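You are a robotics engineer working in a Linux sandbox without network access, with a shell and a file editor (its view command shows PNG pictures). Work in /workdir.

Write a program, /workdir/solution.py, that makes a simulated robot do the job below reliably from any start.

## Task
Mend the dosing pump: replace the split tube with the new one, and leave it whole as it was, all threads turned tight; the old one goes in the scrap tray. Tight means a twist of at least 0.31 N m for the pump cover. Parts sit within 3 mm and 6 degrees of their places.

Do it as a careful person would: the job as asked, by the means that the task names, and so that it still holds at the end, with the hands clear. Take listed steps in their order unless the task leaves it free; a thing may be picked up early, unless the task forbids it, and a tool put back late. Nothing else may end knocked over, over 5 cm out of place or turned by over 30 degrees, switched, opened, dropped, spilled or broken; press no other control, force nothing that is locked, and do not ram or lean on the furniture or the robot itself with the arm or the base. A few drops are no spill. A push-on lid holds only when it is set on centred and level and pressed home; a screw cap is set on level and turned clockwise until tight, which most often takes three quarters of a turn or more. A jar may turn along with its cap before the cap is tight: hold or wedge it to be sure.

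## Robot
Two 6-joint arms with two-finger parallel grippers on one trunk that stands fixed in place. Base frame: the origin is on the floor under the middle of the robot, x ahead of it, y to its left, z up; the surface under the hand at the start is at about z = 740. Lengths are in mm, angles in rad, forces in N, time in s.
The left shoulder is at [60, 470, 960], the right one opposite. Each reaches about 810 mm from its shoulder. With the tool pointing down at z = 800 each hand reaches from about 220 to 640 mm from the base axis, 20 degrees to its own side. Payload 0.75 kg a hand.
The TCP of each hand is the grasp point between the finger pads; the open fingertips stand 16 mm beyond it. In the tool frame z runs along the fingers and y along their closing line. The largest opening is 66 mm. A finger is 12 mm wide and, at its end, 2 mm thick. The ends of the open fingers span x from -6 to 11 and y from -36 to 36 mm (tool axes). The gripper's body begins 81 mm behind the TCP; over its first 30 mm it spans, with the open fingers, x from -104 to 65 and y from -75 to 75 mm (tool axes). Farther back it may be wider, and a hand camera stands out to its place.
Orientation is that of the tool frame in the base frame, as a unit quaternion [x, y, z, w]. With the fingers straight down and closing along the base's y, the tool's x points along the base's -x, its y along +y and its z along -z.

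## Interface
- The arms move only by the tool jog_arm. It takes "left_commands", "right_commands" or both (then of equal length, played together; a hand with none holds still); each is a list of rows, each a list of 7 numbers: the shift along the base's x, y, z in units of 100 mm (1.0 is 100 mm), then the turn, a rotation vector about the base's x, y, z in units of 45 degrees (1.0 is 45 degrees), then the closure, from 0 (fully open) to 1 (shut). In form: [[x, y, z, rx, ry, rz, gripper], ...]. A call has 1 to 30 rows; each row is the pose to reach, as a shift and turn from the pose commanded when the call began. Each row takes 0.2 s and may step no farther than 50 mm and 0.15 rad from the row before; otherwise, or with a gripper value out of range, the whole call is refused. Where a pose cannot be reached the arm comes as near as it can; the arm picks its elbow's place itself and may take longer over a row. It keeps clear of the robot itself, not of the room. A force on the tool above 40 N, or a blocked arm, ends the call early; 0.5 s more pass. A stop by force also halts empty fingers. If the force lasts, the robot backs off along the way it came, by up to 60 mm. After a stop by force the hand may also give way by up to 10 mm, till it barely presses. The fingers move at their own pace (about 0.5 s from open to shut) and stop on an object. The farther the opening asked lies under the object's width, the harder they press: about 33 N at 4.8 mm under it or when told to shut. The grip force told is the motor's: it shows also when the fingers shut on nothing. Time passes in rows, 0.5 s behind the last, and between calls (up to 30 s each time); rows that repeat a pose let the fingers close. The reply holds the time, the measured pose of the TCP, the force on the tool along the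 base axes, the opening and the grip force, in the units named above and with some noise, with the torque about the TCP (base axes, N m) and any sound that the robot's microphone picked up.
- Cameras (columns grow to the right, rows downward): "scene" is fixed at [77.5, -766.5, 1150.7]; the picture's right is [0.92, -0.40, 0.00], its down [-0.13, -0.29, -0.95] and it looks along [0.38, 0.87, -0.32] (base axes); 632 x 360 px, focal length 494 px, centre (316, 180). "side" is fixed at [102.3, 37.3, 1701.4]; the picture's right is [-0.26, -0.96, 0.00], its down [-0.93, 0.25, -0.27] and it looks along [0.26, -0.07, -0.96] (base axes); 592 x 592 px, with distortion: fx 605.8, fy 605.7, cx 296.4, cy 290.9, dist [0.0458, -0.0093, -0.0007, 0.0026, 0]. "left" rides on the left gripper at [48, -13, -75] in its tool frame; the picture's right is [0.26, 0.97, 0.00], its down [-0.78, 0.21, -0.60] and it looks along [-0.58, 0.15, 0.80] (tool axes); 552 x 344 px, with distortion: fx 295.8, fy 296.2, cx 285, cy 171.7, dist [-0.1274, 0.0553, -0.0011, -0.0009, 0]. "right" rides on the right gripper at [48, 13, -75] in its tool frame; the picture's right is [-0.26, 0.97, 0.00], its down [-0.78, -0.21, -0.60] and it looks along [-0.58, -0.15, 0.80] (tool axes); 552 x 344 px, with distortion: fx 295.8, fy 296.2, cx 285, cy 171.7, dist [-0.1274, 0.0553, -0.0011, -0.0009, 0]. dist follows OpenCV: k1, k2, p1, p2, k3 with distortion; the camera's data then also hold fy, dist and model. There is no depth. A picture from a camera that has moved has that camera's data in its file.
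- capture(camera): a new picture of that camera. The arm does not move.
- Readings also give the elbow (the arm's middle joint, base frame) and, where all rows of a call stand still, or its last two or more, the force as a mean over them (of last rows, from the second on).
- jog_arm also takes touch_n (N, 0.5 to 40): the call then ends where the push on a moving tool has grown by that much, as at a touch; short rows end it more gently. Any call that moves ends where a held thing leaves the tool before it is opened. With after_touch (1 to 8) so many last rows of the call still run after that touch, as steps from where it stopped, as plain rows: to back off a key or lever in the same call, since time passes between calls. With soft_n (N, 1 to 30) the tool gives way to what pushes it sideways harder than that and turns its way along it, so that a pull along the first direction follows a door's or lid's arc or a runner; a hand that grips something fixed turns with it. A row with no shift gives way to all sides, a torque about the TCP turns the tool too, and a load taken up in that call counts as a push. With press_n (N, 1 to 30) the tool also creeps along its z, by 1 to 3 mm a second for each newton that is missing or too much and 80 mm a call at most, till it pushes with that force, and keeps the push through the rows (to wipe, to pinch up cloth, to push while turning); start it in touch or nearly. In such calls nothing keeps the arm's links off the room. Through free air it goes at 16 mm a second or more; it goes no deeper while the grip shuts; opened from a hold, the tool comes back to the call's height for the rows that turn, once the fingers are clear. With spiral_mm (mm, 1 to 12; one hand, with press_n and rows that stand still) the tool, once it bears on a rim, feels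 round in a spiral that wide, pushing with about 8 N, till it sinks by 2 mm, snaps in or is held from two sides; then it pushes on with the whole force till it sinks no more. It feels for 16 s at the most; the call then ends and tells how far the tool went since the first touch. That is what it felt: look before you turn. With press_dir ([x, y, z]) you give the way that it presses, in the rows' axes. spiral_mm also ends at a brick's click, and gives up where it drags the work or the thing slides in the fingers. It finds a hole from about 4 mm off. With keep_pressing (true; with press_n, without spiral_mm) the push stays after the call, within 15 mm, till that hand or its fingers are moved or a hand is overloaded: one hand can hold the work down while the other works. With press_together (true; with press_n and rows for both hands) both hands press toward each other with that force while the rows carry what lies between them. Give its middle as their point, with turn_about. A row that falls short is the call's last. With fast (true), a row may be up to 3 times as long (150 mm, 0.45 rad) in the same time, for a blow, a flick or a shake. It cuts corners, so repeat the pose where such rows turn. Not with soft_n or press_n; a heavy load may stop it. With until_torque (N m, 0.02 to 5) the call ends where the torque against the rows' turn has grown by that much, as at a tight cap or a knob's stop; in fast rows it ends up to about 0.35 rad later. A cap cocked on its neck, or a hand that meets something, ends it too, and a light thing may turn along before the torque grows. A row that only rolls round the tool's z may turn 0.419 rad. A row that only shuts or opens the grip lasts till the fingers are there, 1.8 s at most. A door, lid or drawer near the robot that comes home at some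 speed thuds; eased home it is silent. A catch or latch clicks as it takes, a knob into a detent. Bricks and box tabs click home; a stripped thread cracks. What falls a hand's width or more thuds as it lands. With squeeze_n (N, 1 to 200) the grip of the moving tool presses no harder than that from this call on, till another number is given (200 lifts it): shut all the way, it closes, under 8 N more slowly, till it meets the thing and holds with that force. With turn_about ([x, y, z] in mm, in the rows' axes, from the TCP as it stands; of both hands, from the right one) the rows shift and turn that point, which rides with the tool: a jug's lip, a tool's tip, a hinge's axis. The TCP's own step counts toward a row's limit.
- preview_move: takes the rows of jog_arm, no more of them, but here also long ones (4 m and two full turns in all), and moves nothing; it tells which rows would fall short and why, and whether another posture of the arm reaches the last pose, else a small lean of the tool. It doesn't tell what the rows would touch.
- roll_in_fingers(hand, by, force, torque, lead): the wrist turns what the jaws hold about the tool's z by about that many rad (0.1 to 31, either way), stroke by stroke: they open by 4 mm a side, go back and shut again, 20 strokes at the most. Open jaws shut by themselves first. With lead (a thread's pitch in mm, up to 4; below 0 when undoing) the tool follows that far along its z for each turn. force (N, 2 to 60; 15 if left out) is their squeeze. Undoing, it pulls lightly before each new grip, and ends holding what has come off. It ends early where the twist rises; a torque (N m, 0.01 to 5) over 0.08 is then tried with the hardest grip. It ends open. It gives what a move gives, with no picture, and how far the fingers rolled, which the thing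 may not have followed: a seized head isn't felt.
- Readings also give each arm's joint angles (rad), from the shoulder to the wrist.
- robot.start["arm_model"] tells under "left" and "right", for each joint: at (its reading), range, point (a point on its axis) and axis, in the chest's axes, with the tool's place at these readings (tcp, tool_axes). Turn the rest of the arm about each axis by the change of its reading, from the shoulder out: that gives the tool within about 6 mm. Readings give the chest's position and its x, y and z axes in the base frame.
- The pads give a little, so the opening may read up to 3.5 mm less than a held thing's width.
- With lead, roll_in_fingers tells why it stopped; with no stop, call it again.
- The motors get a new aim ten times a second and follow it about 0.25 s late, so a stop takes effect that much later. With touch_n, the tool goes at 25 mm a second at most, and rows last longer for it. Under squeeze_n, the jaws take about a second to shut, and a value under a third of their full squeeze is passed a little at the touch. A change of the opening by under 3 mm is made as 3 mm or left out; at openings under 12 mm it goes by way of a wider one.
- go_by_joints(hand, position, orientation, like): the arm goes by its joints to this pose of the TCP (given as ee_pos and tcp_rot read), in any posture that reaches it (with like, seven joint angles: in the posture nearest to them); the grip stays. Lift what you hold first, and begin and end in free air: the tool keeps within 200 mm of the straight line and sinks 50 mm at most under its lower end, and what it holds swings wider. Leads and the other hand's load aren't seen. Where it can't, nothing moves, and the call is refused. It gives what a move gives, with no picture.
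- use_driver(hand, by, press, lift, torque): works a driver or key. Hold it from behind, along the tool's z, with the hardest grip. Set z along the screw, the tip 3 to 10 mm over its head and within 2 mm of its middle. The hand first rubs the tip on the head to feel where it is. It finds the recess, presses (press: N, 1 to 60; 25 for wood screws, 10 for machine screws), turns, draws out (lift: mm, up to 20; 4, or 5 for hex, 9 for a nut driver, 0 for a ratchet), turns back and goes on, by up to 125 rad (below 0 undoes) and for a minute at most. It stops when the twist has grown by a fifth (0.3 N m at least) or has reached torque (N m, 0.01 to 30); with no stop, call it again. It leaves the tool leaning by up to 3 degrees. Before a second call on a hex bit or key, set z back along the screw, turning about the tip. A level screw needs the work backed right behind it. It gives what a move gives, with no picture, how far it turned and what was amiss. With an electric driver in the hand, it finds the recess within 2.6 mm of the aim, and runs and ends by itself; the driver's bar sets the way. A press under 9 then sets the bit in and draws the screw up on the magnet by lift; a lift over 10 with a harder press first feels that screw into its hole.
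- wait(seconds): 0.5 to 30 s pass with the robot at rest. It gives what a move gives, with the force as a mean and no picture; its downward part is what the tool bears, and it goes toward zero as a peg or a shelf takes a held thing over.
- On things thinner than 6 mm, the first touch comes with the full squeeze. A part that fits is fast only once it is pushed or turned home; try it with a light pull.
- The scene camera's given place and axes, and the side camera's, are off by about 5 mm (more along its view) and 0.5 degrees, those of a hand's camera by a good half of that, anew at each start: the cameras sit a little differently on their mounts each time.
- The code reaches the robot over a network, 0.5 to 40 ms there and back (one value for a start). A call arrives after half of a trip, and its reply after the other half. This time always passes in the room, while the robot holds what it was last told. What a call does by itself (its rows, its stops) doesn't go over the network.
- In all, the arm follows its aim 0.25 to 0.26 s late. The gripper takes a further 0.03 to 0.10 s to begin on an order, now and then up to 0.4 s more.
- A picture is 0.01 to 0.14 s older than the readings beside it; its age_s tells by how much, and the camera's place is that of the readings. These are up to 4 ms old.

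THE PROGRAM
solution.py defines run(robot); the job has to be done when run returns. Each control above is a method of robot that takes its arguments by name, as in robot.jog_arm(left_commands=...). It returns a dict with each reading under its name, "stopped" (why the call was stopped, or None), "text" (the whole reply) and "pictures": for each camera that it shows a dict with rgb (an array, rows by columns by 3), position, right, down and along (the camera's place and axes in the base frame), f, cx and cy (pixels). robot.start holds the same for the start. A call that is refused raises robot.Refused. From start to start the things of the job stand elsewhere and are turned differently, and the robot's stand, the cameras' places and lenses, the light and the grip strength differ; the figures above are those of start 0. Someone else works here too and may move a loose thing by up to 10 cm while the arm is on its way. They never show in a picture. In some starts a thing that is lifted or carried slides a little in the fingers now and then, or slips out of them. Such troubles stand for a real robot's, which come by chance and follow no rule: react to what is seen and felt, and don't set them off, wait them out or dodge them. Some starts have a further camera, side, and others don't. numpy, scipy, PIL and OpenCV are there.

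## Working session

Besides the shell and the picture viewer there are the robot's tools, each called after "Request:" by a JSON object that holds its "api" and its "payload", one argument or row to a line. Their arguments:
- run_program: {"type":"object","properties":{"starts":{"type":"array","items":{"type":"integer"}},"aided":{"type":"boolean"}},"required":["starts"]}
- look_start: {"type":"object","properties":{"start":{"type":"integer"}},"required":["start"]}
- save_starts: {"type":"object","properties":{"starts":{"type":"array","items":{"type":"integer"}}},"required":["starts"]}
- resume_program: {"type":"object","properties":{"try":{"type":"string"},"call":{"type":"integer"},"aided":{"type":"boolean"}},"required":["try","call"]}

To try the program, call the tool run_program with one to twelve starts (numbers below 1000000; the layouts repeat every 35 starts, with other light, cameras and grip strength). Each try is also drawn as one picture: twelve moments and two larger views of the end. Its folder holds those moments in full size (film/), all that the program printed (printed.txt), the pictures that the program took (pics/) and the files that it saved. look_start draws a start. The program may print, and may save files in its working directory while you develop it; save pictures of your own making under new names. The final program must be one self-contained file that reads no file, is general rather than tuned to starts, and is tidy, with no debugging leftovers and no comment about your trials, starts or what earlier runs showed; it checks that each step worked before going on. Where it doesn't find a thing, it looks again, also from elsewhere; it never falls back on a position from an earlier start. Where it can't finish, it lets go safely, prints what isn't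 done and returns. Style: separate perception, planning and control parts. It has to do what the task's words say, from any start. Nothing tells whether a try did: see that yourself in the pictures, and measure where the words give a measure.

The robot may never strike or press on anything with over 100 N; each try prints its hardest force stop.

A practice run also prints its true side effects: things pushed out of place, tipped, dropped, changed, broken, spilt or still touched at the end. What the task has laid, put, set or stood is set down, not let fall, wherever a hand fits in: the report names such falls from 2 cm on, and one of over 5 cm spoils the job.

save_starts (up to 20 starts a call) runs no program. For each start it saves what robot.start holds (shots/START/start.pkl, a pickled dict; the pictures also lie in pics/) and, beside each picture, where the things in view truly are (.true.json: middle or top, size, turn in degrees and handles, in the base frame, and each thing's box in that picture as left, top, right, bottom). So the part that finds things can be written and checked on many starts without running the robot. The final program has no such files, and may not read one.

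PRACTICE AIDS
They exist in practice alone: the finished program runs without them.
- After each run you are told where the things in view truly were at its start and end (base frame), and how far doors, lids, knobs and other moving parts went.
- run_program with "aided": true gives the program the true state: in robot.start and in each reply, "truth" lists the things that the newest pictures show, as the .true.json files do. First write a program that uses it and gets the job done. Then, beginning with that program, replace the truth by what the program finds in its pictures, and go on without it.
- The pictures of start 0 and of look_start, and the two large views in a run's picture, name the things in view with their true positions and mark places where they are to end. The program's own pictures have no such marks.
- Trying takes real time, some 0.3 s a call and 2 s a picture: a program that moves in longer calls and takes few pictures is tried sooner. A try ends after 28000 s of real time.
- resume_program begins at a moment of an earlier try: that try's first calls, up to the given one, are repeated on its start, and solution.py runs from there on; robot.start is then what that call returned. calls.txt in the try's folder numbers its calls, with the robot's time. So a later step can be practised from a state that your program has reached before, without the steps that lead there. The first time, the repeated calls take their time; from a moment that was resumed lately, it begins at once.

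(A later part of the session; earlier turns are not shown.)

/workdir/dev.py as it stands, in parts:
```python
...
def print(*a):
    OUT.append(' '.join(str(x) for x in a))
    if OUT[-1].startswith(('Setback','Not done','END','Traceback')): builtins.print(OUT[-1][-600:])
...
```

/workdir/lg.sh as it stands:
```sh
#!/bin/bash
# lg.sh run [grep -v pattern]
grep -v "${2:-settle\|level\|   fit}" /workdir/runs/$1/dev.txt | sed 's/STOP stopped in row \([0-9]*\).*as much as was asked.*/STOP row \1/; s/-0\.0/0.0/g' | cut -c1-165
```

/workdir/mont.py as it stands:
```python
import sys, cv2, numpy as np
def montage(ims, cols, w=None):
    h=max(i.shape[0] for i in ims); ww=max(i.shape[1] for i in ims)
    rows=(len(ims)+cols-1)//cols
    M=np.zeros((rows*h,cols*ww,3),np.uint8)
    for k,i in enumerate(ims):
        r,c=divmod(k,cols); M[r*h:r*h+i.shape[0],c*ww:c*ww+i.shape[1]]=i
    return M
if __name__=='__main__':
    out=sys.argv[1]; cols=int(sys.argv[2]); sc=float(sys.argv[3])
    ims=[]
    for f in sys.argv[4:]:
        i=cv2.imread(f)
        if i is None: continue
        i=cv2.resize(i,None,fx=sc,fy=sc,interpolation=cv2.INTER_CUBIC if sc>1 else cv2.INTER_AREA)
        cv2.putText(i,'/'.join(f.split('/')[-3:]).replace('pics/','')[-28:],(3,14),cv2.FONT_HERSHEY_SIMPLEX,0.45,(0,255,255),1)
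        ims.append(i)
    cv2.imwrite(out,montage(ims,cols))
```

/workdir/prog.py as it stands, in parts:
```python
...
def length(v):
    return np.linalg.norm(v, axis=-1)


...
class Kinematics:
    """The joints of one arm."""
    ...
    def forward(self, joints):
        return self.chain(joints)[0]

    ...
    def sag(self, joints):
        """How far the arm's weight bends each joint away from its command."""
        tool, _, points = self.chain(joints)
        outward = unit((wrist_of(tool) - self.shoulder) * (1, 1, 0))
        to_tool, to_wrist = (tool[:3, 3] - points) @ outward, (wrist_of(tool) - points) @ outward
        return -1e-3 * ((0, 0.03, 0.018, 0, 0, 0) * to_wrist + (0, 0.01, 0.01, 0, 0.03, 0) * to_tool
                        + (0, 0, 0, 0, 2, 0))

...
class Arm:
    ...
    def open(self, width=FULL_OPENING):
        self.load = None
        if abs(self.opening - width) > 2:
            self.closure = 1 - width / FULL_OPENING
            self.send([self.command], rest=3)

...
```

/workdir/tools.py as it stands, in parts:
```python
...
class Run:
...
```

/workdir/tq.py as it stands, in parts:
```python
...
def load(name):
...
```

Request:
{"api": "run_program", "payload": {
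  "starts": [141,71,104,14,57,70,34,115],
  "aided": true
}}

```text
start 141: the program ran to its end; ended at 217 s after 132 calls; force stops 2, the hardest at 40 N; side effects: none; picture: runs/048_start141/film.png
truly, at the start (base frame, mm): dosing pump middle [433.0, -14.0, 789.0], turned -95.0 degrees; new tube middle [373.0, 136.0, 760.0], turned -90.0 degrees; pump rotor middle [448.0, -15.0, 825.0], turned -95.0 degrees; pump cover middle [448.0, -15.0, 849.0], turned -95.0 degrees; split tube middle [420.0, -13.0, 822.0], turned -95.0 degrees; scrap tray top [429.0, -172.0, 749.0], turned -90.0 degrees; service tray middle [440.0, -24.0, 748.0], turned -90.0 degrees; scrap tray middle [429.0, -172.0, 760.0], turned -90.0 degrees; pump leaflet middle [757.0, 44.0, 873.0], turned -105.0 degrees; blue coupling middle [411.0, -441.0, 748.0], turned 0.0 degrees
truly, at the end (base frame, mm): dosing pump middle [372.0, -243.0, 789.0], turned -95.0 degrees; new tube middle [345.0, -46.0, 760.0], turned -95.0 degrees; pump rotor middle [387.0, -245.0, 825.0], turned -95.0 degrees; pump cover middle [387.0, -244.0, 852.0], turned 114.0 degrees; split tube middle [360.0, -243.0, 822.0], turned -95.0 degrees; scrap tray top [371.0, -368.0, 749.0], turned -95.0 degrees; scrap tray middle [371.0, -368.0, 760.0], turned -95.0 degrees; blue coupling middle [407.0, -458.0, 748.0], turned 3.0 degrees; service tray middle [399.0, -211.0, 748.0], turned -95.0 degrees; red coupling middle [368.0, -551.0, 748.0], turned 0.0 degrees; red coupling middle [487.0, -465.0, 748.0], turned 3.0 degrees; black plug middle [325.0, -583.0, 748.0], turned -180.0 degrees; detergent pack middle [615.0, -454.0, 822.0], turned -90.0 degrees; blue coupling middle [454.0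, -601.0, 748.0], turned 0.0 degrees; rinse aid pack middle [615.0, -555.0, 822.0], turned -90.0 degrees
Setback: the cover is not on the pump.
Setback: the right arm was stopped in row 4 (right hand): the force on the tool passed its limit at 40 N (the readings are from after the stop); the commanded pose is now the measured one.
Setback: the right arm was stopped in row 11 (right hand): the force on the tool passed its limit at 40 N (the readings are from after the stop); the commanded pose is now the measured one.
Setback: there is no place for the cover.
Not done: take the cover off.
Not done: take the rotor out.
Not done: put the split tube in the scrap tray.
Not done: fit the new tube.
Not done: fit the rotor.
Not done: screw the cover on tight.
END 132 calls 217.2 s; cpu 14 new tubeT(-194 -32 -62|t0 y0) rotorT(1 0 0|t0 y0)

start 71: the program ran to its end; ended at 570 s after 376 calls; force stops 0; side effects: none; picture: runs/048_start71/film.png
truly, at the start (base frame, mm): dosing pump middle [433.0, -14.0, 789.0], turned -95.0 degrees; new tube middle [373.0, 136.0, 760.0], turned -90.0 degrees; pump rotor middle [448.0, -15.0, 825.0], turned -95.0 degrees; pump cover middle [448.0, -15.0, 849.0], turned -95.0 degrees; split tube middle [420.0, -13.0, 822.0], turned -95.0 degrees; scrap tray top [429.0, -172.0, 749.0], turned -90.0 degrees; service tray middle [440.0, -24.0, 748.0], turned -90.0 degrees; scrap tray middle [429.0, -172.0, 760.0], turned -90.0 degrees
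truly, at the end (base frame, mm): dosing pump middle [434.0, -14.0, 789.0], turned -94.0 degrees; new tube middle [423.0, -14.0, 822.0], turned -94.0 degrees; pump rotor middle [449.0, -15.0, 825.0], turned -98.0 degrees; pump cover middle [449.0, -15.0, 850.0], turned -98.0 degrees; split tube middle [430.0, -172.0, 764.0], turned -90.0 degrees; scrap tray top [430.0, -171.0, 749.0], turned -90.0 degrees; blue coupling middle [411.0, -441.0, 748.0], turned 0.0 degrees; red coupling middle [497.0, -431.0, 748.0], turned 0.0 degrees; red coupling middle [368.0, -551.0, 748.0], turned 0.0 degrees; scrap tray middle [430.0, -171.0, 760.0], turned -90.0 degrees; black plug middle [325.0, -583.0, 748.0], turned 180.0 degrees; detergent pack middle [614.0, -454.0, 822.0], turned -90.0 degrees; rinse aid pack middle [614.0, -555.0, 822.0], turned -90.0 degrees; blue hose middle [412.0, -675.0, 744.0]
Setback: the cover slipped out of the fingers.
Setback: the cover keeps moving.
END 376 calls 569.8 s; cpu 24 new tubeT(1 1 0|t0 y0) rotorT(-0 0 0|t0 y-4)

start 104: the program ran to its end; ended at 483 s after 327 calls; force stops 0; side effects: none; picture: runs/048_start104/film.png
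truly, at the start (base frame, mm): dosing pump middle [422.0, -14.0, 789.0], turned -95.0 degrees; new tube middle [340.0, 153.0, 760.0], turned -92.0 degrees; pump rotor middle [437.0, -15.0, 825.0], turned -95.0 degrees; pump cover middle [437.0, -15.0, 849.0], turned -95.0 degrees; split tube middle [409.0, -13.0, 822.0], turned -95.0 degrees; scrap tray top [389.0, -157.0, 749.0], turned -92.0 degrees; scrap tray middle [389.0, -157.0, 760.0], turned -92.0 degrees; service tray middle [403.0, -9.0, 748.0], turned -92.0 degrees; blue coupling middle [361.0, -391.0, 748.0], turned 0.0 degrees; red coupling middle [447.0, -381.0, 748.0], turned 0.0 degrees; detergent pack middle [565.0, -404.0, 822.0], turned -90.0 degrees; pump leaflet middle [708.0, 27.0, 873.0], turned -82.0 degrees; red coupling middle [318.0, -501.0, 748.0], turned 0.0 degrees
truly, at the end (base frame, mm): dosing pump middle [423.0, -14.0, 789.0], turned -95.0 degrees; new tube middle [412.0, -13.0, 822.0], turned -95.0 degrees; pump rotor middle [437.0, -15.0, 825.0], turned -94.0 degrees; pump cover middle [438.0, -15.0, 850.0], turned -111.0 degrees; split tube middle [393.0, -155.0, 764.0], turned -92.0 degrees; scrap tray top [390.0, -156.0, 749.0], turned -92.0 degrees; blue coupling middle [361.0, -391.0, 748.0], turned 0.0 degrees; red coupling middle [447.0, -381.0, 748.0], turned 0.0 degrees; red coupling middle [318.0, -501.0, 748.0], turned 0.0 degrees; detergent pack middle [565.0, -404.0, 822.0], turned -90.0 degrees; black plug middle [275.0, -533.0, 748.0], turned -180.0 degrees; scrap tray middle [390.0, -156.0, 760.0], turned -92.0 degrees; blue coupling middle [404.0, -551.0, 748.0], turned 0.0 degrees; rinse aid pack middle [565.0, -505.0, 822.0], turned -90.0 degrees;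 blue hose middle [362.0, -625.0, 744.0]; red hose middle [447.0, -615.0, 744.0]
END 327 calls 483.2 s; cpu 23 new tubeT(-0 1 0|t0 y0) rotorT(-0 -1 0|t0 y1)

start 14: the program ran to its end; ended at 504 s after 368 calls; force stops 0; side effects: none; picture: runs/048_start14/film.png
truly, at the start (base frame, mm): dosing pump middle [428.0, 22.0, 789.0], turned -85.0 degrees; new tube middle [334.0, 134.0, 760.0], turned -86.0 degrees; pump rotor middle [443.0, 23.0, 825.0], turned -85.0 degrees; pump cover middle [443.0, 23.0, 849.0], turned -85.0 degrees; split tube middle [416.0, 20.0, 822.0], turned -85.0 degrees; scrap tray top [412.0, -170.0, 749.0], turned -86.0 degrees; scrap tray middle [412.0, -170.0, 760.0], turned -86.0 degrees; service tray middle [412.0, -21.0, 748.0], turned -86.0 degrees; blue coupling middle [361.0, -391.0, 748.0], turned 0.0 degrees; red coupling middle [447.0, -381.0, 748.0], turned 0.0 degrees; detergent pack middle [564.0, -404.0, 822.0], turned -90.0 degrees; pump leaflet middle [730.0, -5.0, 873.0], turned -85.0 degrees; red coupling middle [318.0, -501.0, 748.0], turned 0.0 degrees; rinse aid pack middle [564.0, -505.0, 822.0], turned -90.0 degrees; blue coupling middle [404.0, -551.0, 748.0], turned 0.0 degrees
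truly, at the end (base frame, mm): dosing pump middle [432.0, 20.0, 789.0], turned -84.0 degrees; new tube middle [422.0, 19.0, 822.0], turned -84.0 degrees; pump rotor middle [447.0, 22.0, 825.0], turned -86.0 degrees; pump cover middle [447.0, 22.0, 850.0], turned -77.0 degrees; split tube middle [412.0, -173.0, 764.0], turned -87.0 degrees; scrap tray top [413.0, -170.0, 749.0], turned -86.0 degrees; blue coupling middle [361.0, -391.0, 748.0], turned 0.0 degrees; red coupling middle [318.0, -501.0, 748.0], turned 0.0 degrees; red coupling middle [447.0, -381.0, 748.0], turned 0.0 degrees; black plug middle [275.0, -533.0, 748.0], turned 180.0 degrees; detergent pack middle [564.0, -404.0, 822.0], turned -90.0 degrees; scrap tray middle [413.0, -170.0, 760.0], turned -86.0 degrees; blue coupling middle [404.0, -551.0, 748.0], turned 0.0 degrees; rinse aid pack middle [564.0, -505.0, 822.0], turned -90.0 degrees; blue hose middle [362.0, -625.0, 744.0]; red hose middle [447.0, -615.0, 744.0]
Setback: the rotor slipped out of the fingers.
END 368 calls 503.8 s; cpu 27 new tubeT(-0 2 0|t0 y-0) rotorT(-0 0 0|t0 y-2)

start 57: the program ran to its end; ended at 514 s after 375 calls; force stops 0; side effects: none; picture: runs/048_start57/film.png
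truly, at the start (base frame, mm): dosing pump middle [368.0, 13.0, 789.0], turned -81.0 degrees; new tube middle [431.0, 155.0, 760.0], turned -77.0 degrees; pump rotor middle [383.0, 16.0, 825.0], turned -81.0 degrees; pump cover middle [383.0, 16.0, 849.0], turned -81.0 degrees; split tube middle [356.0, 11.0, 822.0], turned -81.0 degrees; scrap tray top [404.0, -166.0, 749.0], turned -86.0 degrees; scrap tray middle [404.0, -166.0, 760.0], turned -86.0 degrees; service tray middle [405.0, -17.0, 748.0], turned -86.0 degrees; blue coupling middle [361.0, -391.0, 748.0], turned 0.0 degrees; red coupling middle [447.0, -381.0, 748.0], turned 0.0 degrees; detergent pack middle [564.0, -404.0, 822.0], turned -90.0 degrees; pump leaflet middle [709.0, 17.0, 873.0], turned -90.0 degrees
truly, at the end (base frame, mm): dosing pump middle [370.0, 10.0, 789.0], turned -81.0 degrees; new tube middle [359.0, 9.0, 822.0], turned -82.0 degrees; pump rotor middle [385.0, 13.0, 825.0], turned -80.0 degrees; pump cover middle [385.0, 13.0, 850.0], turned -76.0 degrees; split tube middle [405.0, -171.0, 764.0], turned -87.0 degrees; scrap tray top [406.0, -168.0, 749.0], turned -86.0 degrees; blue coupling middle [361.0, -391.0, 748.0], turned 0.0 degrees; red coupling middle [447.0, -381.0, 748.0], turned 0.0 degrees; red coupling middle [318.0, -501.0, 748.0], turned 0.0 degrees; black plug middle [275.0, -533.0, 748.0], turned 180.0 degrees; detergent pack middle [564.0, -404.0, 822.0], turned -90.0 degrees; scrap tray middle [406.0, -168.0, 760.0], turned -86.0 degrees; blue coupling middle [404.0, -551.0, 748.0], turned 0.0 degrees; rinse aid pack middle [564.0, -505.0, 822.0], turned -90.0 degrees; blue hose middle [362.0, -625.0, 744.0]; red hose middle [447.0, -615.0, 744.0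]
Setback: the new tube is not where it was.
END 375 calls 513.8 s; cpu 26 new tubeT(-0 1 0|t0 y-1) rotorT(-1 0 0|t0 y1)

start 70: the program ran to its end; ended at 480 s after 329 calls; force stops 0; side effects: none; picture: runs/048_start70/film.png
truly, at the start (base frame, mm): dosing pump middle [355.0, -15.0, 789.0], turned -91.0 degrees; new tube middle [329.0, 113.0, 760.0], turned -88.0 degrees; pump rotor middle [370.0, -15.0, 825.0], turned -91.0 degrees; pump cover middle [370.0, -15.0, 849.0], turned -91.0 degrees; split tube middle [342.0, -14.0, 822.0], turned -91.0 degrees; scrap tray top [397.0, -193.0, 749.0], turned -88.0 degrees; scrap tray middle [397.0, -193.0, 760.0], turned -88.0 degrees; service tray middle [402.0, -45.0, 748.0], turned -88.0 degrees
truly, at the end (base frame, mm): dosing pump middle [355.0, -15.0, 789.0], turned -91.0 degrees; new tube middle [344.0, -15.0, 822.0], turned -90.0 degrees; pump rotor middle [370.0, -15.0, 825.0], turned -91.0 degrees; pump cover middle [370.0, -15.0, 850.0], turned -93.0 degrees; split tube middle [398.0, -197.0, 764.0], turned -89.0 degrees; scrap tray top [398.0, -193.0, 749.0], turned -88.0 degrees; blue coupling middle [361.0, -491.0, 748.0], turned 0.0 degrees; scrap tray middle [398.0, -193.0, 760.0], turned -88.0 degrees; red coupling middle [447.0, -481.0, 748.0], turned 0.0 degrees; detergent pack middle [565.0, -504.0, 822.0], turned -90.0 degrees; red coupling middle [318.0, -601.0, 748.0], turned 0.0 degrees; black plug middle [275.0, -633.0, 748.0], turned -180.0 degrees; rinse aid pack middle [565.0, -605.0, 822.0], turned -90.0 degrees; service tray middle [402.0, -45.0, 748.0], turned -88.0 degrees; blue coupling middle [404.0, -651.0, 748.0], turned 0.0 degrees
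Setback: the cover slipped out of the fingers.
END 329 calls 480.0 s; cpu 27 new tubeT(-0 1 0|t0 y1) rotorT(-0 -0 0|t0 y0)

start 34: the program ran to its end; ended at 513 s after 344 calls; force stops 0; side effects: none; picture: runs/048_start34/film.png
truly, at the start (base frame, mm): dosing pump middle [422.0, -14.0, 789.0], turned -95.0 degrees; new tube middle [340.0, 153.0, 760.0], turned -92.0 degrees; pump rotor middle [437.0, -16.0, 825.0], turned -95.0 degrees; pump cover middle [437.0, -16.0, 849.0], turned -95.0 degrees; split tube middle [409.0, -13.0, 822.0], turned -95.0 degrees; scrap tray top [389.0, -157.0, 749.0], turned -92.0 degrees; scrap tray middle [389.0, -157.0, 760.0], turned -92.0 degrees; service tray middle [403.0, -9.0, 748.0], turned -92.0 degrees
truly, at the end (base frame, mm): dosing pump middle [423.0, -13.0, 789.0], turned -95.0 degrees; new tube middle [413.0, -12.0, 822.0], turned -95.0 degrees; pump rotor middle [438.0, -14.0, 825.0], turned -91.0 degrees; pump cover middle [438.0, -14.0, 850.0], turned 84.0 degrees; split tube middle [391.0, -156.0, 764.0], turned -92.0 degrees; scrap tray top [390.0, -155.0, 749.0], turned -92.0 degrees; blue coupling middle [361.0, -391.0, 748.0], turned 0.0 degrees; red coupling middle [318.0, -501.0, 748.0], turned 0.0 degrees; red coupling middle [447.0, -381.0, 748.0], turned 0.0 degrees; black plug middle [275.0, -533.0, 748.0], turned 180.0 degrees; detergent pack middle [564.0, -404.0, 822.0], turned -90.0 degrees; scrap tray middle [390.0, -155.0, 760.0], turned -92.0 degrees; blue coupling middle [404.0, -551.0, 748.0], turned 0.0 degrees; rinse aid pack middle [564.0, -505.0, 822.0], turned -90.0 degrees; blue hose middle [362.0, -625.0, 744.0]; red hose middle [447.0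, -615.0, 744.0]
END 344 calls 513.4 s; cpu 20 new tubeT(0 1 0|t0 y-1) rotorT(-0 0 0|t0 y3)

start 115: the program ran to its end; ended at 596 s after 437 calls; force stops 1, the hardest at 40 N; side effects: none; picture: runs/048_start115/film.png
truly, at the start (base frame, mm): dosing pump middle [429.0, 50.0, 789.0], turned -90.0 degrees; new tube middle [347.0, 204.0, 760.0], turned -89.0 degrees; pump rotor middle [444.0, 50.0, 825.0], turned -90.0 degrees; pump cover middle [444.0, 50.0, 849.0], turned -90.0 degrees; split tube middle [416.0, 50.0, 822.0], turned -90.0 degrees; scrap tray top [411.0, -102.0, 749.0], turned -89.0 degrees; scrap tray middle [411.0, -102.0, 760.0], turned -89.0 degrees; service tray middle [417.0, 46.0, 748.0], turned -89.0 degrees
truly, at the end (base frame, mm): dosing pump middle [430.0, 49.0, 789.0], turned -90.0 degrees; new tube middle [420.0, 48.0, 822.0], turned -90.0 degrees; pump rotor middle [445.0, 48.0, 825.0], turned -90.0 degrees; pump cover middle [445.0, 49.0, 850.0], turned -100.0 degrees; split tube middle [412.0, -109.0, 764.0], turned -89.0 degrees; scrap tray top [412.0, -103.0, 749.0], turned -89.0 degrees; blue coupling middle [361.0, -391.0, 748.0], turned 0.0 degrees; red coupling middle [447.0, -381.0, 748.0], turned 0.0 degrees; red coupling middle [318.0, -501.0, 748.0], turned 0.0 degrees; detergent pack middle [565.0, -404.0, 822.0], turned -90.0 degrees; black plug middle [275.0, -533.0, 748.0], turned -180.0 degrees; blue coupling middle [404.0, -551.0, 748.0], turned 0.0 degrees; rinse aid pack middle [565.0, -505.0, 822.0], turned -90.0 degrees; scrap tray middle [412.0, -103.0, 760.0], turned -89.0 degrees; blue hose middle [362.0, -625.0, 744.0]; red hose middle [447.0, -615.0, 744.0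]
Setback: the cover slipped out of the fingers.
Setback: the cover slipped out of the fingers.
Setback: the left hand met something.
END 437 calls 595.5 s; cpu 32 new tubeT(1 2 0|t0 y0) rotorT(1 0 0|t0 y0)
```

```bash
cd /workdir; ./lg.sh 048_start141 "settle\|level" | sed -n '/Done: find/,/Not done/p' | cut -c1-150 | head -60; python3 - <<'E'
from tools import *
r=Run('048_start141'); print(list(r.log))
print(*[(m[9],m[7],m[8]) for m in r.moves if 20<m[9]<90])
E
```

```text
Done: find the parts.
   anywhere21 pump T(447.9 -15.3 807|t0 y-95)
   fit21 pump 0.69/561 c0.32 (448.8 -2.0 807.4|-0.1 0.0 -90.7) T(447.9 -15.3 807|t0 y-95)
   fit21 cover 1.00/49 c0.81 (449.5 -1.9 806.8|0.0 0.0 -90.8) T(448 -15 806.5|t0 y-95)
   fit24 cover 1.00/73 c0.76 (453.3 -2.3 806.4|0.0 0.0 -90.6) T(448 -15 806.5|t0 y-95)
[29] close_on l (452.0 -4.1 868.4|-5.6 -4.6 -90.8) s599 F -10 10 4 M 0.14 0.24 0.07 tw0.08 w 11.5
[32] roll l (451.3 0.7 869.1|-4.9 -3.7 117.9) s599 F -1 0 17 M 0.5 0.35 -0.27 tw-0.27 w 11.0
   anywhere40 pump 0.69/512 c0.37 (449.7 -2.0 807.5|-0.3 0.0 -90.4) T(447.9 -15.3 807|t0 y-95)
   fit40 pump 0.69/506 c0.37 0.69/512 c0.37 (449.7 -2.1 807.5|-0.3 0.0 -90.4) T(447.9 -15.3 807|t0 y-95)
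   fit40 cover 1.00/83 c0.80 (450.2 -1.3 809.1|0.0 0.0 117.7) T(448 -15 809.5|t0 y114)
   fit45 cover 0.99/116 c0.80 (452.4 -1.9 809.2|0.0 0.0 117.8) T(448 -15 809.5|t0 y114)
[50] close_on l (452.9 -1.3 870.3|-5.3 -4.5 -61.8) s599 F -8 11 0 M -0.22 0.01 -0.1 tw0.08 w 11.0
[52] roll l (453.8 -1.1 870.5|-4.9 -4.8 21.2) s600 F 0 2 2 M 0.54 -0.2 -0.18 tw-0.24 w 12.0
   anywhere59 pump 0.63/471 c0.22 (452.5 -1.8 806.3|0.2 0.9 -90.4) T(447.9 -15.3 807|t0 y-95)
   fit59 pump 0.63/466 c0.22 0.63/471 c0.22 (452.5 -1.8 806.3|0.1 0.9 -90.4) T(447.9 -15.3 807|t0 y-95)
   fit59 cover 0.80/82 c0.32 NOT SEEN T(448 -15 810.5|t0 y-163)
   anywhere59 cover 0.81/83 c0.33 (457.6 -2.0 808.7|2.2 -0.9 -157.9) 0.80/82 c0.33 (456.8 -4.3 808.3|0.0 0.0 21.5) T(448 -15 810.5|t0 y-163)
   fit59 cover 0.80/82 c0.33 0.89/61 c0.50 0.80/82 c0.33 (461.7 -15.3 809.0|-9.9 -4.7 -158.1) T(448 -15 810.5|t0 y-163)
Setback: the cover is not on the pump.
   fit64 pack 1.00/81 c0.84 1.00/81 c0.84 (616.7 -446.5 906.4|-0.4 -0.3 91.2) T(615 -454 905|t0 y-90)
   fit66 pack 1.00/59 c0.71 1.00/59 c0.71 (619.7 -447.2 906.6|-0.4 -0.5 90.9) T(615 -454 905|t0 y-90)
   plan cover right (0.0 0.0 63.0|0.0 25.0 0.0)  [562]
   fit69 pump 0.81/523 c0.33 (439.6 -7.9 808.2|-0.4 -0.5 -93.5) T(447.9 -15.3 807|t0 y-95)
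   fit69 cover 1.00/75 c0.86 1.00/74 c0.88 (437.1 -5.5 810.8|0.0 0.0 -161.6) T(448 -15 810.5|t0 y-163)
   plan cover right (0.0 0.0 63.0|0.0 25.0 0.0)  [537]
   fit71 cover 1.00/86 c0.95 1.00/86 c0.96 (436.6 -5.7 810.2|0.0 0.0 -161.7) T(448 -15 810.5|t0 y-163)
   fit74 cover 1.00/119 c0.94 (437.1 -5.9 810.4|0.0 0.0 -161.6) T(448 -15 810.5|t0 y-163)
[78] close_on r (437.3 -5.8 872.1|7.6 -23.5 -161.6) s538 F 6 9 0 M 0.05 0.08 0.06 tw0.06 w 10.8
   spot [ 414. -318.] room 72
   carry [437  -6 872] [437  -6 904] [ 427 -148  904] [ 427 -148  839] [ 414 -318  839] [ 414 -318  833]
[80] STOP stopped in row 4 (right hand): the force on the tool passed its limit at 40 N (the readings are from after the stop); the commanded pose is 
Setback: the right arm was stopped in row 4 (right hand): the force on the tool passed its limit at 40 N (the readings are from after the stop); the c
[82] STOP stopped in row 3 (right hand): the force on the tool changed
[84] lower r (437.7 -41.0 873.0|6.9 -23.9 -164.4) s511 F -2 -4 4 M 0.12 -0.36 -0.11 tw-0.11 w 10.8
   fit91 pack 1.00/81 c0.86 1.00/81 c0.85 (616.4 -443.0 904.3|0.2 -0.2 91.0) T(615 -454 905|t0 y-90)
   fit93 pack 1.00/55 c0.73 1.00/55 c0.73 (618.2 -443.2 902.3|0.2 -0.2 91.0) T(615 -454 905|t0 y-90)
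   plan cover right (0.0 0.0 63.0|0.0 10.0 0.0)  [552]
   fit96 cover 0.99/83 c0.81 0.99/83 c0.83 (440.3 -40.5 812.8|0.0 0.0 -164.7) T(449 -50 810.5|t0 y-166)
   fit101 cover 0.91/111 c0.85 (438.4 -41.4 812.9|0.0 0.0 -164.8) T(449 -50 810.5|t0 y-166)
[104] close_on r (437.8 -41.3 874.7|2.7 -9.5 -164.7) s554 F -7 -8 0 M 0.07 0.04 -0.1 tw-0.11 w 10.8
   spot [ 348. -345.] room 71
   carry [438 -41 875] [438 -41 905] [ 403 -159  905] [ 403 -159  842] [ 348 -344  842] [ 348 -344  833]
[108] STOP stopped in row 11 (right hand): the force on the tool passed its limit at 40 N (the readings are from after the stop); the commanded pose i
Setback: the right arm was stopped in row 11 (right hand): the force on the tool passed its limit at 40 N (the readings are from after the stop); the 
[110] lower r (378.4 -238.9 876.4|0.1 -7.5 115.6) s389 F -1 0 0 M 0.01 0.04 -0.12 tw-0.12 w 11.8
   fit116 pack 1.00/81 c0.87 1.00/81 c0.87 (615.9 -444.3 904.7|0.1 -0.3 90.9) T(615 -454 905|t0 y-90)
   fit118 pack 1.00/54 c0.72 1.00/54 c0.72 (618.2 -443.0 902.6|0.3 -0.3 91.0) T(615 -454 905|t0 y-90)
   plan cover right (0.0 0.0 63.0|0.0 10.0 0.0)  [389]
   anywhere120 cover 1.00/17 c0.97 (379.7 -236.3 807.9|0.0 0.0 -64.7) 0.91/81 c0.95 (382.5 -238.7 809.4|-2.2 -3.1 114.1) T(387 -244 809.5|t0 y114)
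   fit120 cover 0.82/84 c0.70 0.88/83 c0.94 0.80/60 c0.95 (382.5 -238.7 809.4|-2.2 -3.1 114.1) T(387 -244 809.5|t0 y114)
   fit123 cover 1.00/125 c0.98 (382.1 -239.1 809.7|-2.2 -3.1 114.2) T(387 -244 809.5|t0 y114)
[126] close_on r (378.3 -236.6 873.3|-11.5 -7.1 114.0) s415 F 0 2 0 M -0.13 0.16 0.11 tw0.15 w 11.0
   spot None False
Setback: there is no place for the cover.
[128] lower r (378.4 -236.6 873.1|-11.5 -7.2 114.0) s414 F 1 2 4 M 0.02 0.0 0.04 tw0.04 w 11.0
Not done: take the cover off.
[3, 5, 8, 10, 12, 15, 17, 19, 21, 24, 40, 45, 59, 64, 66, 69, 71, 74, 91, 93, 96, 101, 116, 118, 120, 123]
(22, 1, None) (23, 3, None) (25, 2, None) (26, 2, None) (27, 2, None) (28, 2, None) (29, 1, None) (30, 1, 'cover') (32, 27, 'cover') (33, 1, 'cover') (34, 1, None) (35, 3, None) (36, 1, None) (37, 2, None) (39, 28, None) (41, 1, None) (42, 3, None) (43, 2, None) (44, 2, None) (46, 2, None) (47, 2, None) (48, 2, None) (49, 2, None) (50, 1, None) (51, 1, 'cover') (52, 11, 'cover') (53, 1, None) (54, 3, None) (55, 1, None) (56, 2, None) (58, 28, None) (60, 3, None) (62, 27, None) (63, 2, None) (65, 5, None) (68, 35, None) (70, 4, None) (72, 1, None) (73, 3, None) (75, 2, None) (76, 2, None) (77, 2, None) (78, 1, None) (79, 3, 'cover') (80, 6, 'cover') (81, 2, 'cover') (82, 24, 'cover') (83, 2, 'cover') (84, 1, 'cover') (85, 1, None) (86, 3, None) (87, 1, None) (88, 3, None)
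```

View /workdir/runs/048_start141/film.png

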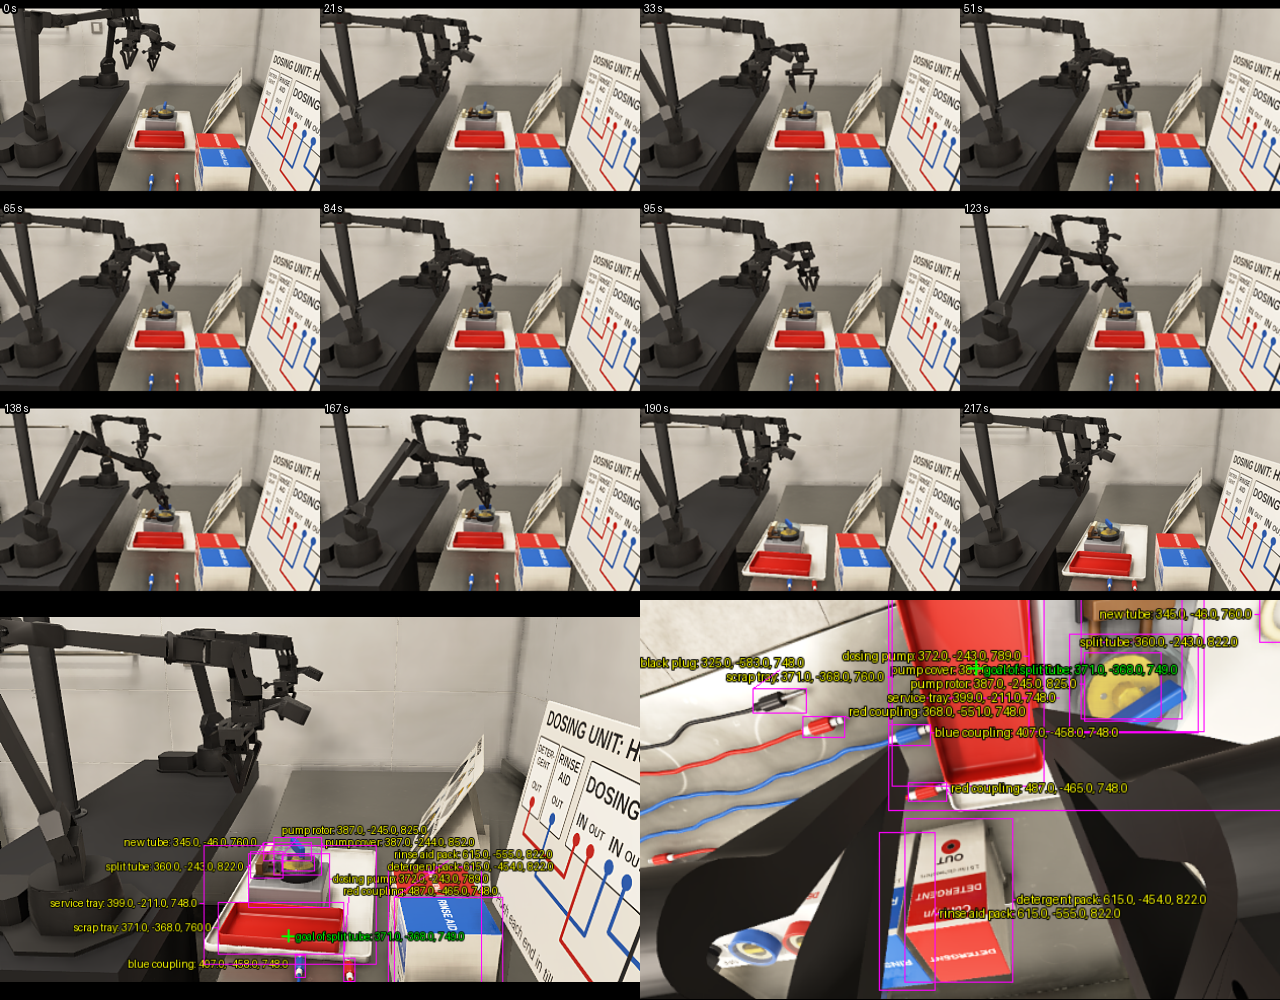

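```bash
cd /workdir && ./lg.sh 048_start71 "settle\|level" | sed -n '/slipped/,/Done/p' | cut -c1-170 | head -42; echo; ./lg.sh 048_start115 "settle\|level\|   fit" | sed -n '/slipped/,/Done/p' | cut -c1-150 | head -60; python3 tools.py 2 1.3 048_start141:59 raw 048_start141:59
```

```text
Setback: the cover slipped out of the fingers.
   fit60 pack 1.00/80 c0.69 1.00/80 c0.68 (612.6 -447.7 904.0|-0.3 0.2 91.1) T(614 -454 905|t0 y-90)
   fit62 pack 1.00/66 c0.61 1.00/67 c0.61 (614.9 -448.8 904.1|-0.4 0.1 91.0) T(614 -454 905|t0 y-90)
   plan cover right (0.0 0.0 63.0|0.0 0.0 0.0)  [527]
   anywhere64 cover 1.00/54 c0.61 (473.0 -133.2 729.0|16.0 5.0 -107.3) 1.00/53 c0.63 (472.8 -133.0 729.4|16.0 5.2 72.8) T(484 -141 747.5|t25 y-105)
   fit64 cover 0.09/89 c0.10 0.09/89 c0.10 0.98/49 c0.59 (478.2 -145.7 730.7|0.0 0.0 -111.8) T(484 -141 747.5|t25 y-105)
   plan cover right (0.0 0.0 63.0|0.0 0.0 0.0)  [530]
   fit67 cover 0.89/84 c0.82 1.00/84 c0.91 (466.8 -126.1 740.2|19.4 3.3 -102.3) T(484 -141 747.5|t25 y-105)
   plan cover right (0.0 0.0 63.0|0.0 0.0 0.0)  [494]
   fit71 cover 0.90/83 c0.94 0.99/92 c0.92 (466.9 -143.8 722.9|0.0 0.1 -98.4) T(484 -141 747.5|t25 y-105)
   plan cover right (0.0 0.0 63.0|0.0 0.0 0.0)  [522]
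   anywhere75 cover 1.00/87 c0.88 (474.1 -114.7 755.3|27.4 -0.4 -102.8) 1.00/85 c0.88 (474.0 -114.6 755.4|27.5 -0.3 77.4) T(484 -141 747.5|t25 y-105)
   fit75 cover 0.67/87 c0.88 0.92/87 c0.83 0.76/99 c0.71 (483.3 -151.8 725.0|-1.7 -11.7 -102.5) T(484 -141 747.5|t25 y-105)
   plan cover right (0.0 0.0 63.0|0.0 0.0 0.0)  [493]
   anywhere79 cover 0.77/92 c0.82 (486.0 -140.5 732.7|6.7 -9.0 -108.9) 0.76/92 c0.72 (478.2 -148.3 726.3|0.0 -0.1 69.1) T(484 -141 747.5|t25 y-105)
   fit79 cover 0.72/92 c0.71 0.75/92 c0.81 0.77/92 c0.82 (478.1 -148.4 726.2|0.0 -0.1 -110.9) T(484 -141 747.5|t25 y-105)
   plan cover right (0.0 0.0 63.0|0.0 0.0 0.0)  [528]
   fit83 cover 0.85/86 c0.77 1.00/86 c0.90 (466.4 -125.3 741.0|19.9 3.8 -102.3) T(484 -141 747.5|t25 y-105)
Setback: the cover keeps moving.
   fit87 pack 1.00/81 c0.76 1.00/81 c0.75 (612.2 -447.3 902.8|-0.4 0.4 91.1) T(614 -454 905|t0 y-90)
   fit89 pack 1.00/63 c0.55 1.00/63 c0.55 (614.6 -448.3 904.1|-0.4 0.2 91.0) T(614 -454 905|t0 y-90)
   plan cover right (0.0 0.0 63.0|0.0 0.0 0.0)  [495]
   fit92 cover 0.93/81 c0.92 0.99/94 c0.92 (466.6 -143.9 721.5|0.0 0.1 -98.2) T(484 -141 747.5|t25 y-105)
   plan cover right (0.0 0.0 63.0|0.0 0.0 0.0)  [522]
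   anywhere96 cover 1.00/87 c0.90 (471.4 -122.7 745.3|22.3 1.6 -103.2) 1.00/84 c0.89 (473.8 -114.9 755.2|27.4 -0.3 77.4) T(484 -141 747.5|t25 y-105)
   fit96 cover 0.66/86 c0.90 0.92/87 c0.84 0.77/99 c0.72 (483.4 -151.0 725.3|-0.7 -12.1 -102.6) T(484 -141 747.5|t25 y-105)
   plan cover right (0.0 0.0 63.0|0.0 0.0 0.0)  [490]
   anywhere100 cover 0.77/93 c0.81 (487.6 -128.0 742.5|16.7 -12.2 -106.0) 0.76/93 c0.79 (487.0 -140.2 733.4|6.3 -9.9 71.4) T(484 -141 747.5|t25 y-105)
   fit100 cover 0.66/93 c0.64 0.78/92 c0.82 0.77/93 c0.81 (489.2 -128.1 744.3|16.5 -14.1 -106.4) T(484 -141 747.5|t25 y-105)
   plan cover right (0.0 0.0 63.0|0.0 0.0 0.0)  [454]
   anywhere104 cover 0.89/90 c0.90 (474.8 -139.6 741.4|0.0 0.0 -106.1) 0.88/90 c0.88 (474.8 -139.6 741.3|0.0 0.0 73.9) T(484 -141 747.5|t25 y-105)
   fit104 cover 0.89/89 c0.89 0.87/87 c0.89 0.89/90 c0.90 (474.7 -139.2 742.8|0.0 0.0 -106.0) T(484 -141 747.5|t25 y-105)
   plan cover right (0.0 0.0 63.0|0.0 0.0 0.0)  [532]
   fit108 cover 0.87/84 c0.79 0.99/79 c0.90 (473.0 -138.6 729.5|9.6 -3.5 -101.7) T(484 -141 747.5|t25 y-105)
   fit111 cover 0.56/133 c0.90 0.84/82 c0.80 0.98/127 c0.80 (476.0 -115.7 753.8|24.4 -2.3 -103.1) T(484 -141 747.5|t25 y-105)
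[114] close_on r (473.1 -142.4 810.9|24.6 -2.5 -102.9) s474 F 8 5 0 M 0.01 0.08 0.01 tw0.04 w 11.1
   spot [ 420. -324.] room 75
   carry [ 473 -142  811] [ 473 -142  877] [ 460 -187  877] [ 460 -187  852] [ 427 -300  852] [ 427 -300  827] [ 420 -323  827] [ 420 -323  834]
   fit122 cover 1.00/99 c0.94 1.00/83 c0.93 (419.9 -321.8 765.0|-0.1 -0.2 90.7) T(429 -326 765.5|t2 y89)
[125] STOP stopped in row 6 (right hand): the force on the tool changed
[125] lower r (419.8 -326.5 788.8|-0.1 0.0 89.3) s388 F 0 0 0 M 0.1 -0.2 0.02 tw0.02 w 10.8
Done: take the cover off.

Setback: the cover slipped out of the fingers.
   plan cover left (0.0 0.0 63.0|0.0 -5.0 180.0)  [289, 568]
   plan cover left (0.0 0.0 63.0|0.0 -5.0 180.0)  [289, 568]
   anywhere272 cover 1.00/71 c0.65 (320.8 332.6 728.2|0.0 0.0 88.0) 1.00/71 c0.65 (320.8 332.7 728.0|0.0 0.0 -92.0) T(325 343 720.5|t0 y-92)
   plan cover left (0.0 0.0 63.0|0.0 -5.0 180.0)  [289, 568]
[284] close_on l (321.5 335.8 785.2|-4.9 -0.2 88.1) s286 F 1 0 0 M 0.01 0.17 0.01 tw0.00 w 11.0
   carry [321 336 785] [321 336 825] [378 188 825] [378 188 906] [435  40 906] [435  40 918]
[285] STOP stopped in row 4 (left hand): the held thing left the tool; the commanded pose is now the measured one
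Setback: the cover slipped out of the fingers.
   plan cover left (0.0 0.0 63.0|0.0 -5.0 180.0)  [291, 568]
   plan cover left (0.0 0.0 63.0|0.0 -5.0 180.0)  [291, 569]
   anywhere293 cover 0.99/68 c0.64 (316.9 328.0 727.6|0.0 0.0 86.2) 0.99/68 c0.63 (317.0 327.8 728.0|0.0 0.0 -93.8) T(321 338 720.5|t0 y-93)
   plan cover left (0.0 0.0 63.0|0.0 -5.0 180.0)  [288, 569]
[302] close_on l (317.0 330.8 783.6|-4.9 0.4 86.0) s286 F 1 0 -1 M 0.01 0.13 0.03 tw0.02 w 11.0
   carry [317 331 784] [317 331 823] [376 185 823] [376 185 905] [436  39 905] [436  39 917]
[308] rel cover (1.3 0.0 39.8|0.4 -0.2 -0.7) T(2 1 40|t2 y0) 1.00 1.00 0.69 F 0 0 -6
[310] rel cover (-1.3 -1.2 34.5|-0.4 0.3 0.2) T(1 0 36|t2 y1) 0.99 0.99 0.68 F -7 7 -2
[315] rel cover (-2.5 -0.7 6.8|-0.5 0.4 -6.5) T(-1 0 8|t2 y-6) 1.00 1.00 0.68 F 10 -11 -3
[320] rel cover (0.5 -0.7 10.3|0.1 0.0 -7.1) T(2 0 12|t2 y-7) 0.99 0.97 0.68 F 14 -15 -1
[321] press l (434.2 35.9 878.0|-5.3 0.0 82.8) s571 F 2 -3 6 M 0.01 0.02 0.12 tw0.12 w 11.0
[322] rel cover (2.8 -1.1 5.2|0.3 0.1 -6.3) T(3 -1 6|t2 y-6) 1.00 0.98 0.67 F 2 -3 6
[327] rel cover (-2.6 2.5 8.6|0.1 -0.2 -8.4) T(-1 3 10|t2 y-8) 1.00 1.00 0.62 F 13 -13 -1
[329] rel cover (-0.8 -1.2 10.0|-0.3 0.2 -7.0) T(1 0 12|t2 y-6) 1.00 1.00 0.63 F -12 14 -2
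[334] rel cover (1.2 -0.4 8.9|0.1 0.0 -7.4) T(3 0 10|t2 y-7) 0.99 0.99 0.61 F 13 -14 0
[335] press l (434.7 33.3 876.6|-6.2 0.1 84.2) s571 F 10 -12 7 M 0.28 0.09 0.07 tw0.06 w 11.0
[336] rel cover (4.2 -0.6 5.4|0.0 0.1 -4.9) T(4 0 6|t3 y-5) 0.99 0.95 0.59 F 10 -12 7
[337] STOP stopped in row 3 (left hand): the force on the tool passed its limit at 40 N (the readings are from after the stop); the commanded pose is 
Setback: the left hand met something.
[339] STOP stopped in row 3 (left hand): the force on the tool changed 
[342] lower l (434.8 36.5 873.9|-5.9 0.4 83.7) s569 F -2 2 2 M -0.33 -0.25 0.02 tw0.01 w 11.0
   anywhere349 pump 0.70/471 c0.39 (436.0 40.4 806.9|-1.0 -0.3 -90.7) T(444 49 807|t0 y-90)
[356] close_on l (434.4 45.8 872.0|0.3 -0.2 -96.6) s576 F 10 -12 7 M 0.25 0.31 0.04 tw0.04 w 11.0
[359] rel cover (-3.5 -4.2 19.9|-0.7 0.9 -5.9) T(-4 -3 20|t1 y-6) 0.89 0.90 0.55 F -1 1 -5
[360] rel cover (-3.4 -4.2 19.5|-0.7 0.9 -5.9) T(-4 -3 20|t1 y-6) 0.88 0.88 0.57 F -1 1 -5
   carry [431  49 888] [431  49 906] [434  46 906] [434  46 917]
[364] rel cover (2.7 2.4 45.4|0.5 -0.5 -0.7) T(1 2 46|t2 y0) 0.96 0.97 0.64 F 1 -2 -6
[366] rel cover (0.3 -0.3 36.7|0.0 -0.2 0.1) T(-1 0 38|t2 y1) 0.96 0.97 0.55 F 15 -17 0
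[371] rel cover (-1.7 -0.7 7.6|-0.2 0.3 -6.8) T(-3 0 8|t2 y-6) 0.90 0.89 0.55 F 0 -2 -4
[373] rel cover (-0.1 -0.1 11.4|-0.1 0.2 -6.7) T(-1 0 12|t2 y-6) 0.93 0.93 0.57 F -3 3 -4
[374] press l (434.9 44.8 876.5|-0.4 -0.1 -97.1) s577 F 2 -3 4 M 0.01 0.11 0.09 tw0.09 w 11.0
[375] rel cover (2.3 1.0 3.6|0.3 -0.1 -6.9) T(1 1 4|t2 y-7) 0.93 0.92 0.53 F 2 -3 4
[380] rel cover (0.5 1.4 11.2|0.1 -0.1 -6.7) T(-1 1 12|t2 y-6) 0.93 0.93 0.53 F 5 -4 -2
[385] rel cover (0.9 0.1 7.7|0.2 0.0 -7.1) T(-1 0 10|t1 y-7) 0.92 0.91 0.51 F 5 -6 2
[386] press l (434.4 45.8 875.4|-0.8 0.0 -96.9) s575 F 10 -12 7 M 0.3 0.11 0.03 tw0.03 w 11.0
[387] rel cover (1.3 0.2 3.1|0.2 -0.2 -7.0) T(0 0 4|t0 y-7) 0.89 0.90 0.54 F 10 -12 7
[393] rel cover (1.4 0.0 4.2|-0.2 -0.1 -7.2) T(0 0 4|t0 y-7) 0.75 1.00 1.00 F 12 -14 1
[397] roll l (431.9 18.5 939.7|-2.6 -1.8 77.6) s600 F -12 16 -4 M -0.1 0.04 0.06 tw0.06 w 66.0
[406] close_on l (434.2 40.6 872.0|-0.2 0.0 82.7) s579 F 9 -12 0 M 0.11 0.02 0.08 tw0.08 w 11.0
[410] press l (435.1 40.2 871.7|-0.8 -0.6 82.7) s577 F 8 -9 9 M 0.46 0.33 0.07 tw0.07 w 11.0
[413] roll l (435.1 40.7 868.4|-1.3 -0.5 142.7) s575 F -8 10 1 M -0.2 0.05 0.17 tw0.17 w 11.0
   anywhere420 pump 0.72/479 c0.48 (433.4 41.7 806.4|-0.6 0.5 -90.6) T(445 49 807|t0 y-90)
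[421] roll l (416.8 60.1 936.2|0.5 0.8 -42.8) s573 F -1 1 -4 M 0.08 0.07 0.1 tw0.10 w 66.0
[426] close_on l (437.0 43.3 872.0|-0.3 -0.2 -37.2) s578 F 1 -1 4 M 0.05 0.05 0.06 tw0.06 w 11.0
[428] STOP stopped in row 15 (left hand): the torque grew by the amount asked; the commanded pose is now the measured one
[428] roll l (436.5 43.0 871.3|-0.6 -0.4 -99.6) s577 F 4 -4 3 M -0.11 0.09 -0.16 tw-0.16 w 11.0
[429] roll l (436.3 43.1 871.4|-0.5 -0.3 -99.4) s577 F -11 11 -4 M -0.16 -0.21 0.23 tw0.23 w 11.0
[430] roll l (436.3 43.0 871.4|-0.5 -0.3 -100.0) s577 F -4 3 -2 M 0.02 0.05 0.46 tw0.46 w 11.0
[431] roll l (436.3 43.0 871.4|-0.4 -0.2 -101.0) s578 F -3 2 -2 M 0.01 0.08 0.53 tw0.53 w 11.3
[432] roll l (436.3 43.0 871.4|-0.4 -0.2 -102.0) s578 F -3 3 -2 M 0.04 -0.11 0.51 tw0.51 w 11.3
[433] roll l (436.3 43.0 871.4|-0.4 -0.3 -102.8) s578 F -3 2 -3 M 0.02 0.07 0.55 tw0.55 w 11.3
```

View /workdir/v/a.png

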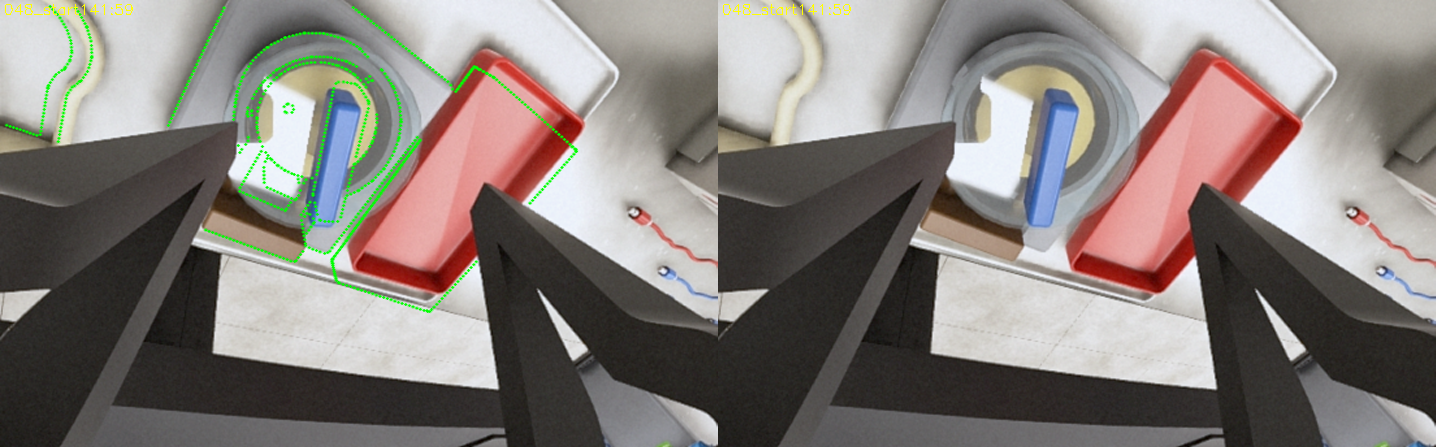

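```bash
cd /workdir && python3 - <<'E'
import pickle,glob,numpy as np
from prog import *
s=pickle.load(open('shots/0/start.pkl','rb')); K={k:Kinematics(s,k) for k in ('left','right')}
rows=[]
for d in sorted(glob.glob('runs/04[0178]_*')):
    D=pickle.load(open(d+'/log.pkl','rb'))
    for m in D['moves']:
        if m[8] and not m[6]:
            k=K[m[0]]; e=k.forward(m[4])[:3,3]-k.forward(m[5]+k.sag(m[5]))[:3,3]
            if e[2]>-4: rows.append((round(float(length(e)),1),d[5:],m[9],m[8],e.round().tolist(),np.round(m[10]).tolist()))
rows.sort(reverse=True); print(len(rows)); [print(r) for r in rows[:14]]
E
```

```text
1926
(39.3, '048_start141', 79, 'cover', [2.0, 9.0, 38.0], [-2.0, -2.0, -20.0])
(26.4, '048_start141', 105, 'cover', [8.0, -1.0, 25.0], [-10.0, -9.0, -18.0])
(25.5, '040_start98', 115, 'split tube', [5.0, -2.0, 25.0], [0.0, 0.0, -6.0])
(25.1, '040_start98', 114, 'split tube', [6.0, -2.0, 24.0], [1.0, 1.0, -6.0])
(23.8, '041_start115', 75, 'cover', [3.0, 0.0, 24.0], [-2.0, 1.0, -6.0])
(23.6, '048_start34', 87, 'rotor', [1.0, 4.0, 23.0], [1.0, 0.0, -6.0])
(23.5, '041_start115', 73, 'cover', [3.0, 0.0, 23.0], [-1.0, 1.0, -5.0])
(23.3, '041_start116', 67, 'cover', [-3.0, -2.0, 23.0], [1.0, -1.0, -5.0])
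(22.9, '048_start34', 101, 'rotor', [2.0, 3.0, 23.0], [-1.0, -1.0, -5.0])
(22.5, '048_start141', 106, 'cover', [5.0, -12.0, 19.0], [21.0, 26.0, -21.0])
(22.1, '048_start57', 69, 'cover', [-1.0, -4.0, 22.0], [0.0, 0.0, -6.0])
(21.9, '048_start34', 100, 'rotor', [2.0, 3.0, 22.0], [0.0, 1.0, -6.0])
(21.6, '040_start57', 69, 'cover', [-3.0, -4.0, 21.0], [1.0, -0.0, -6.0])
(21.5, '048_start57', 71, 'cover', [-1.0, -3.0, 21.0], [0.0, 1.0, -6.0])
```

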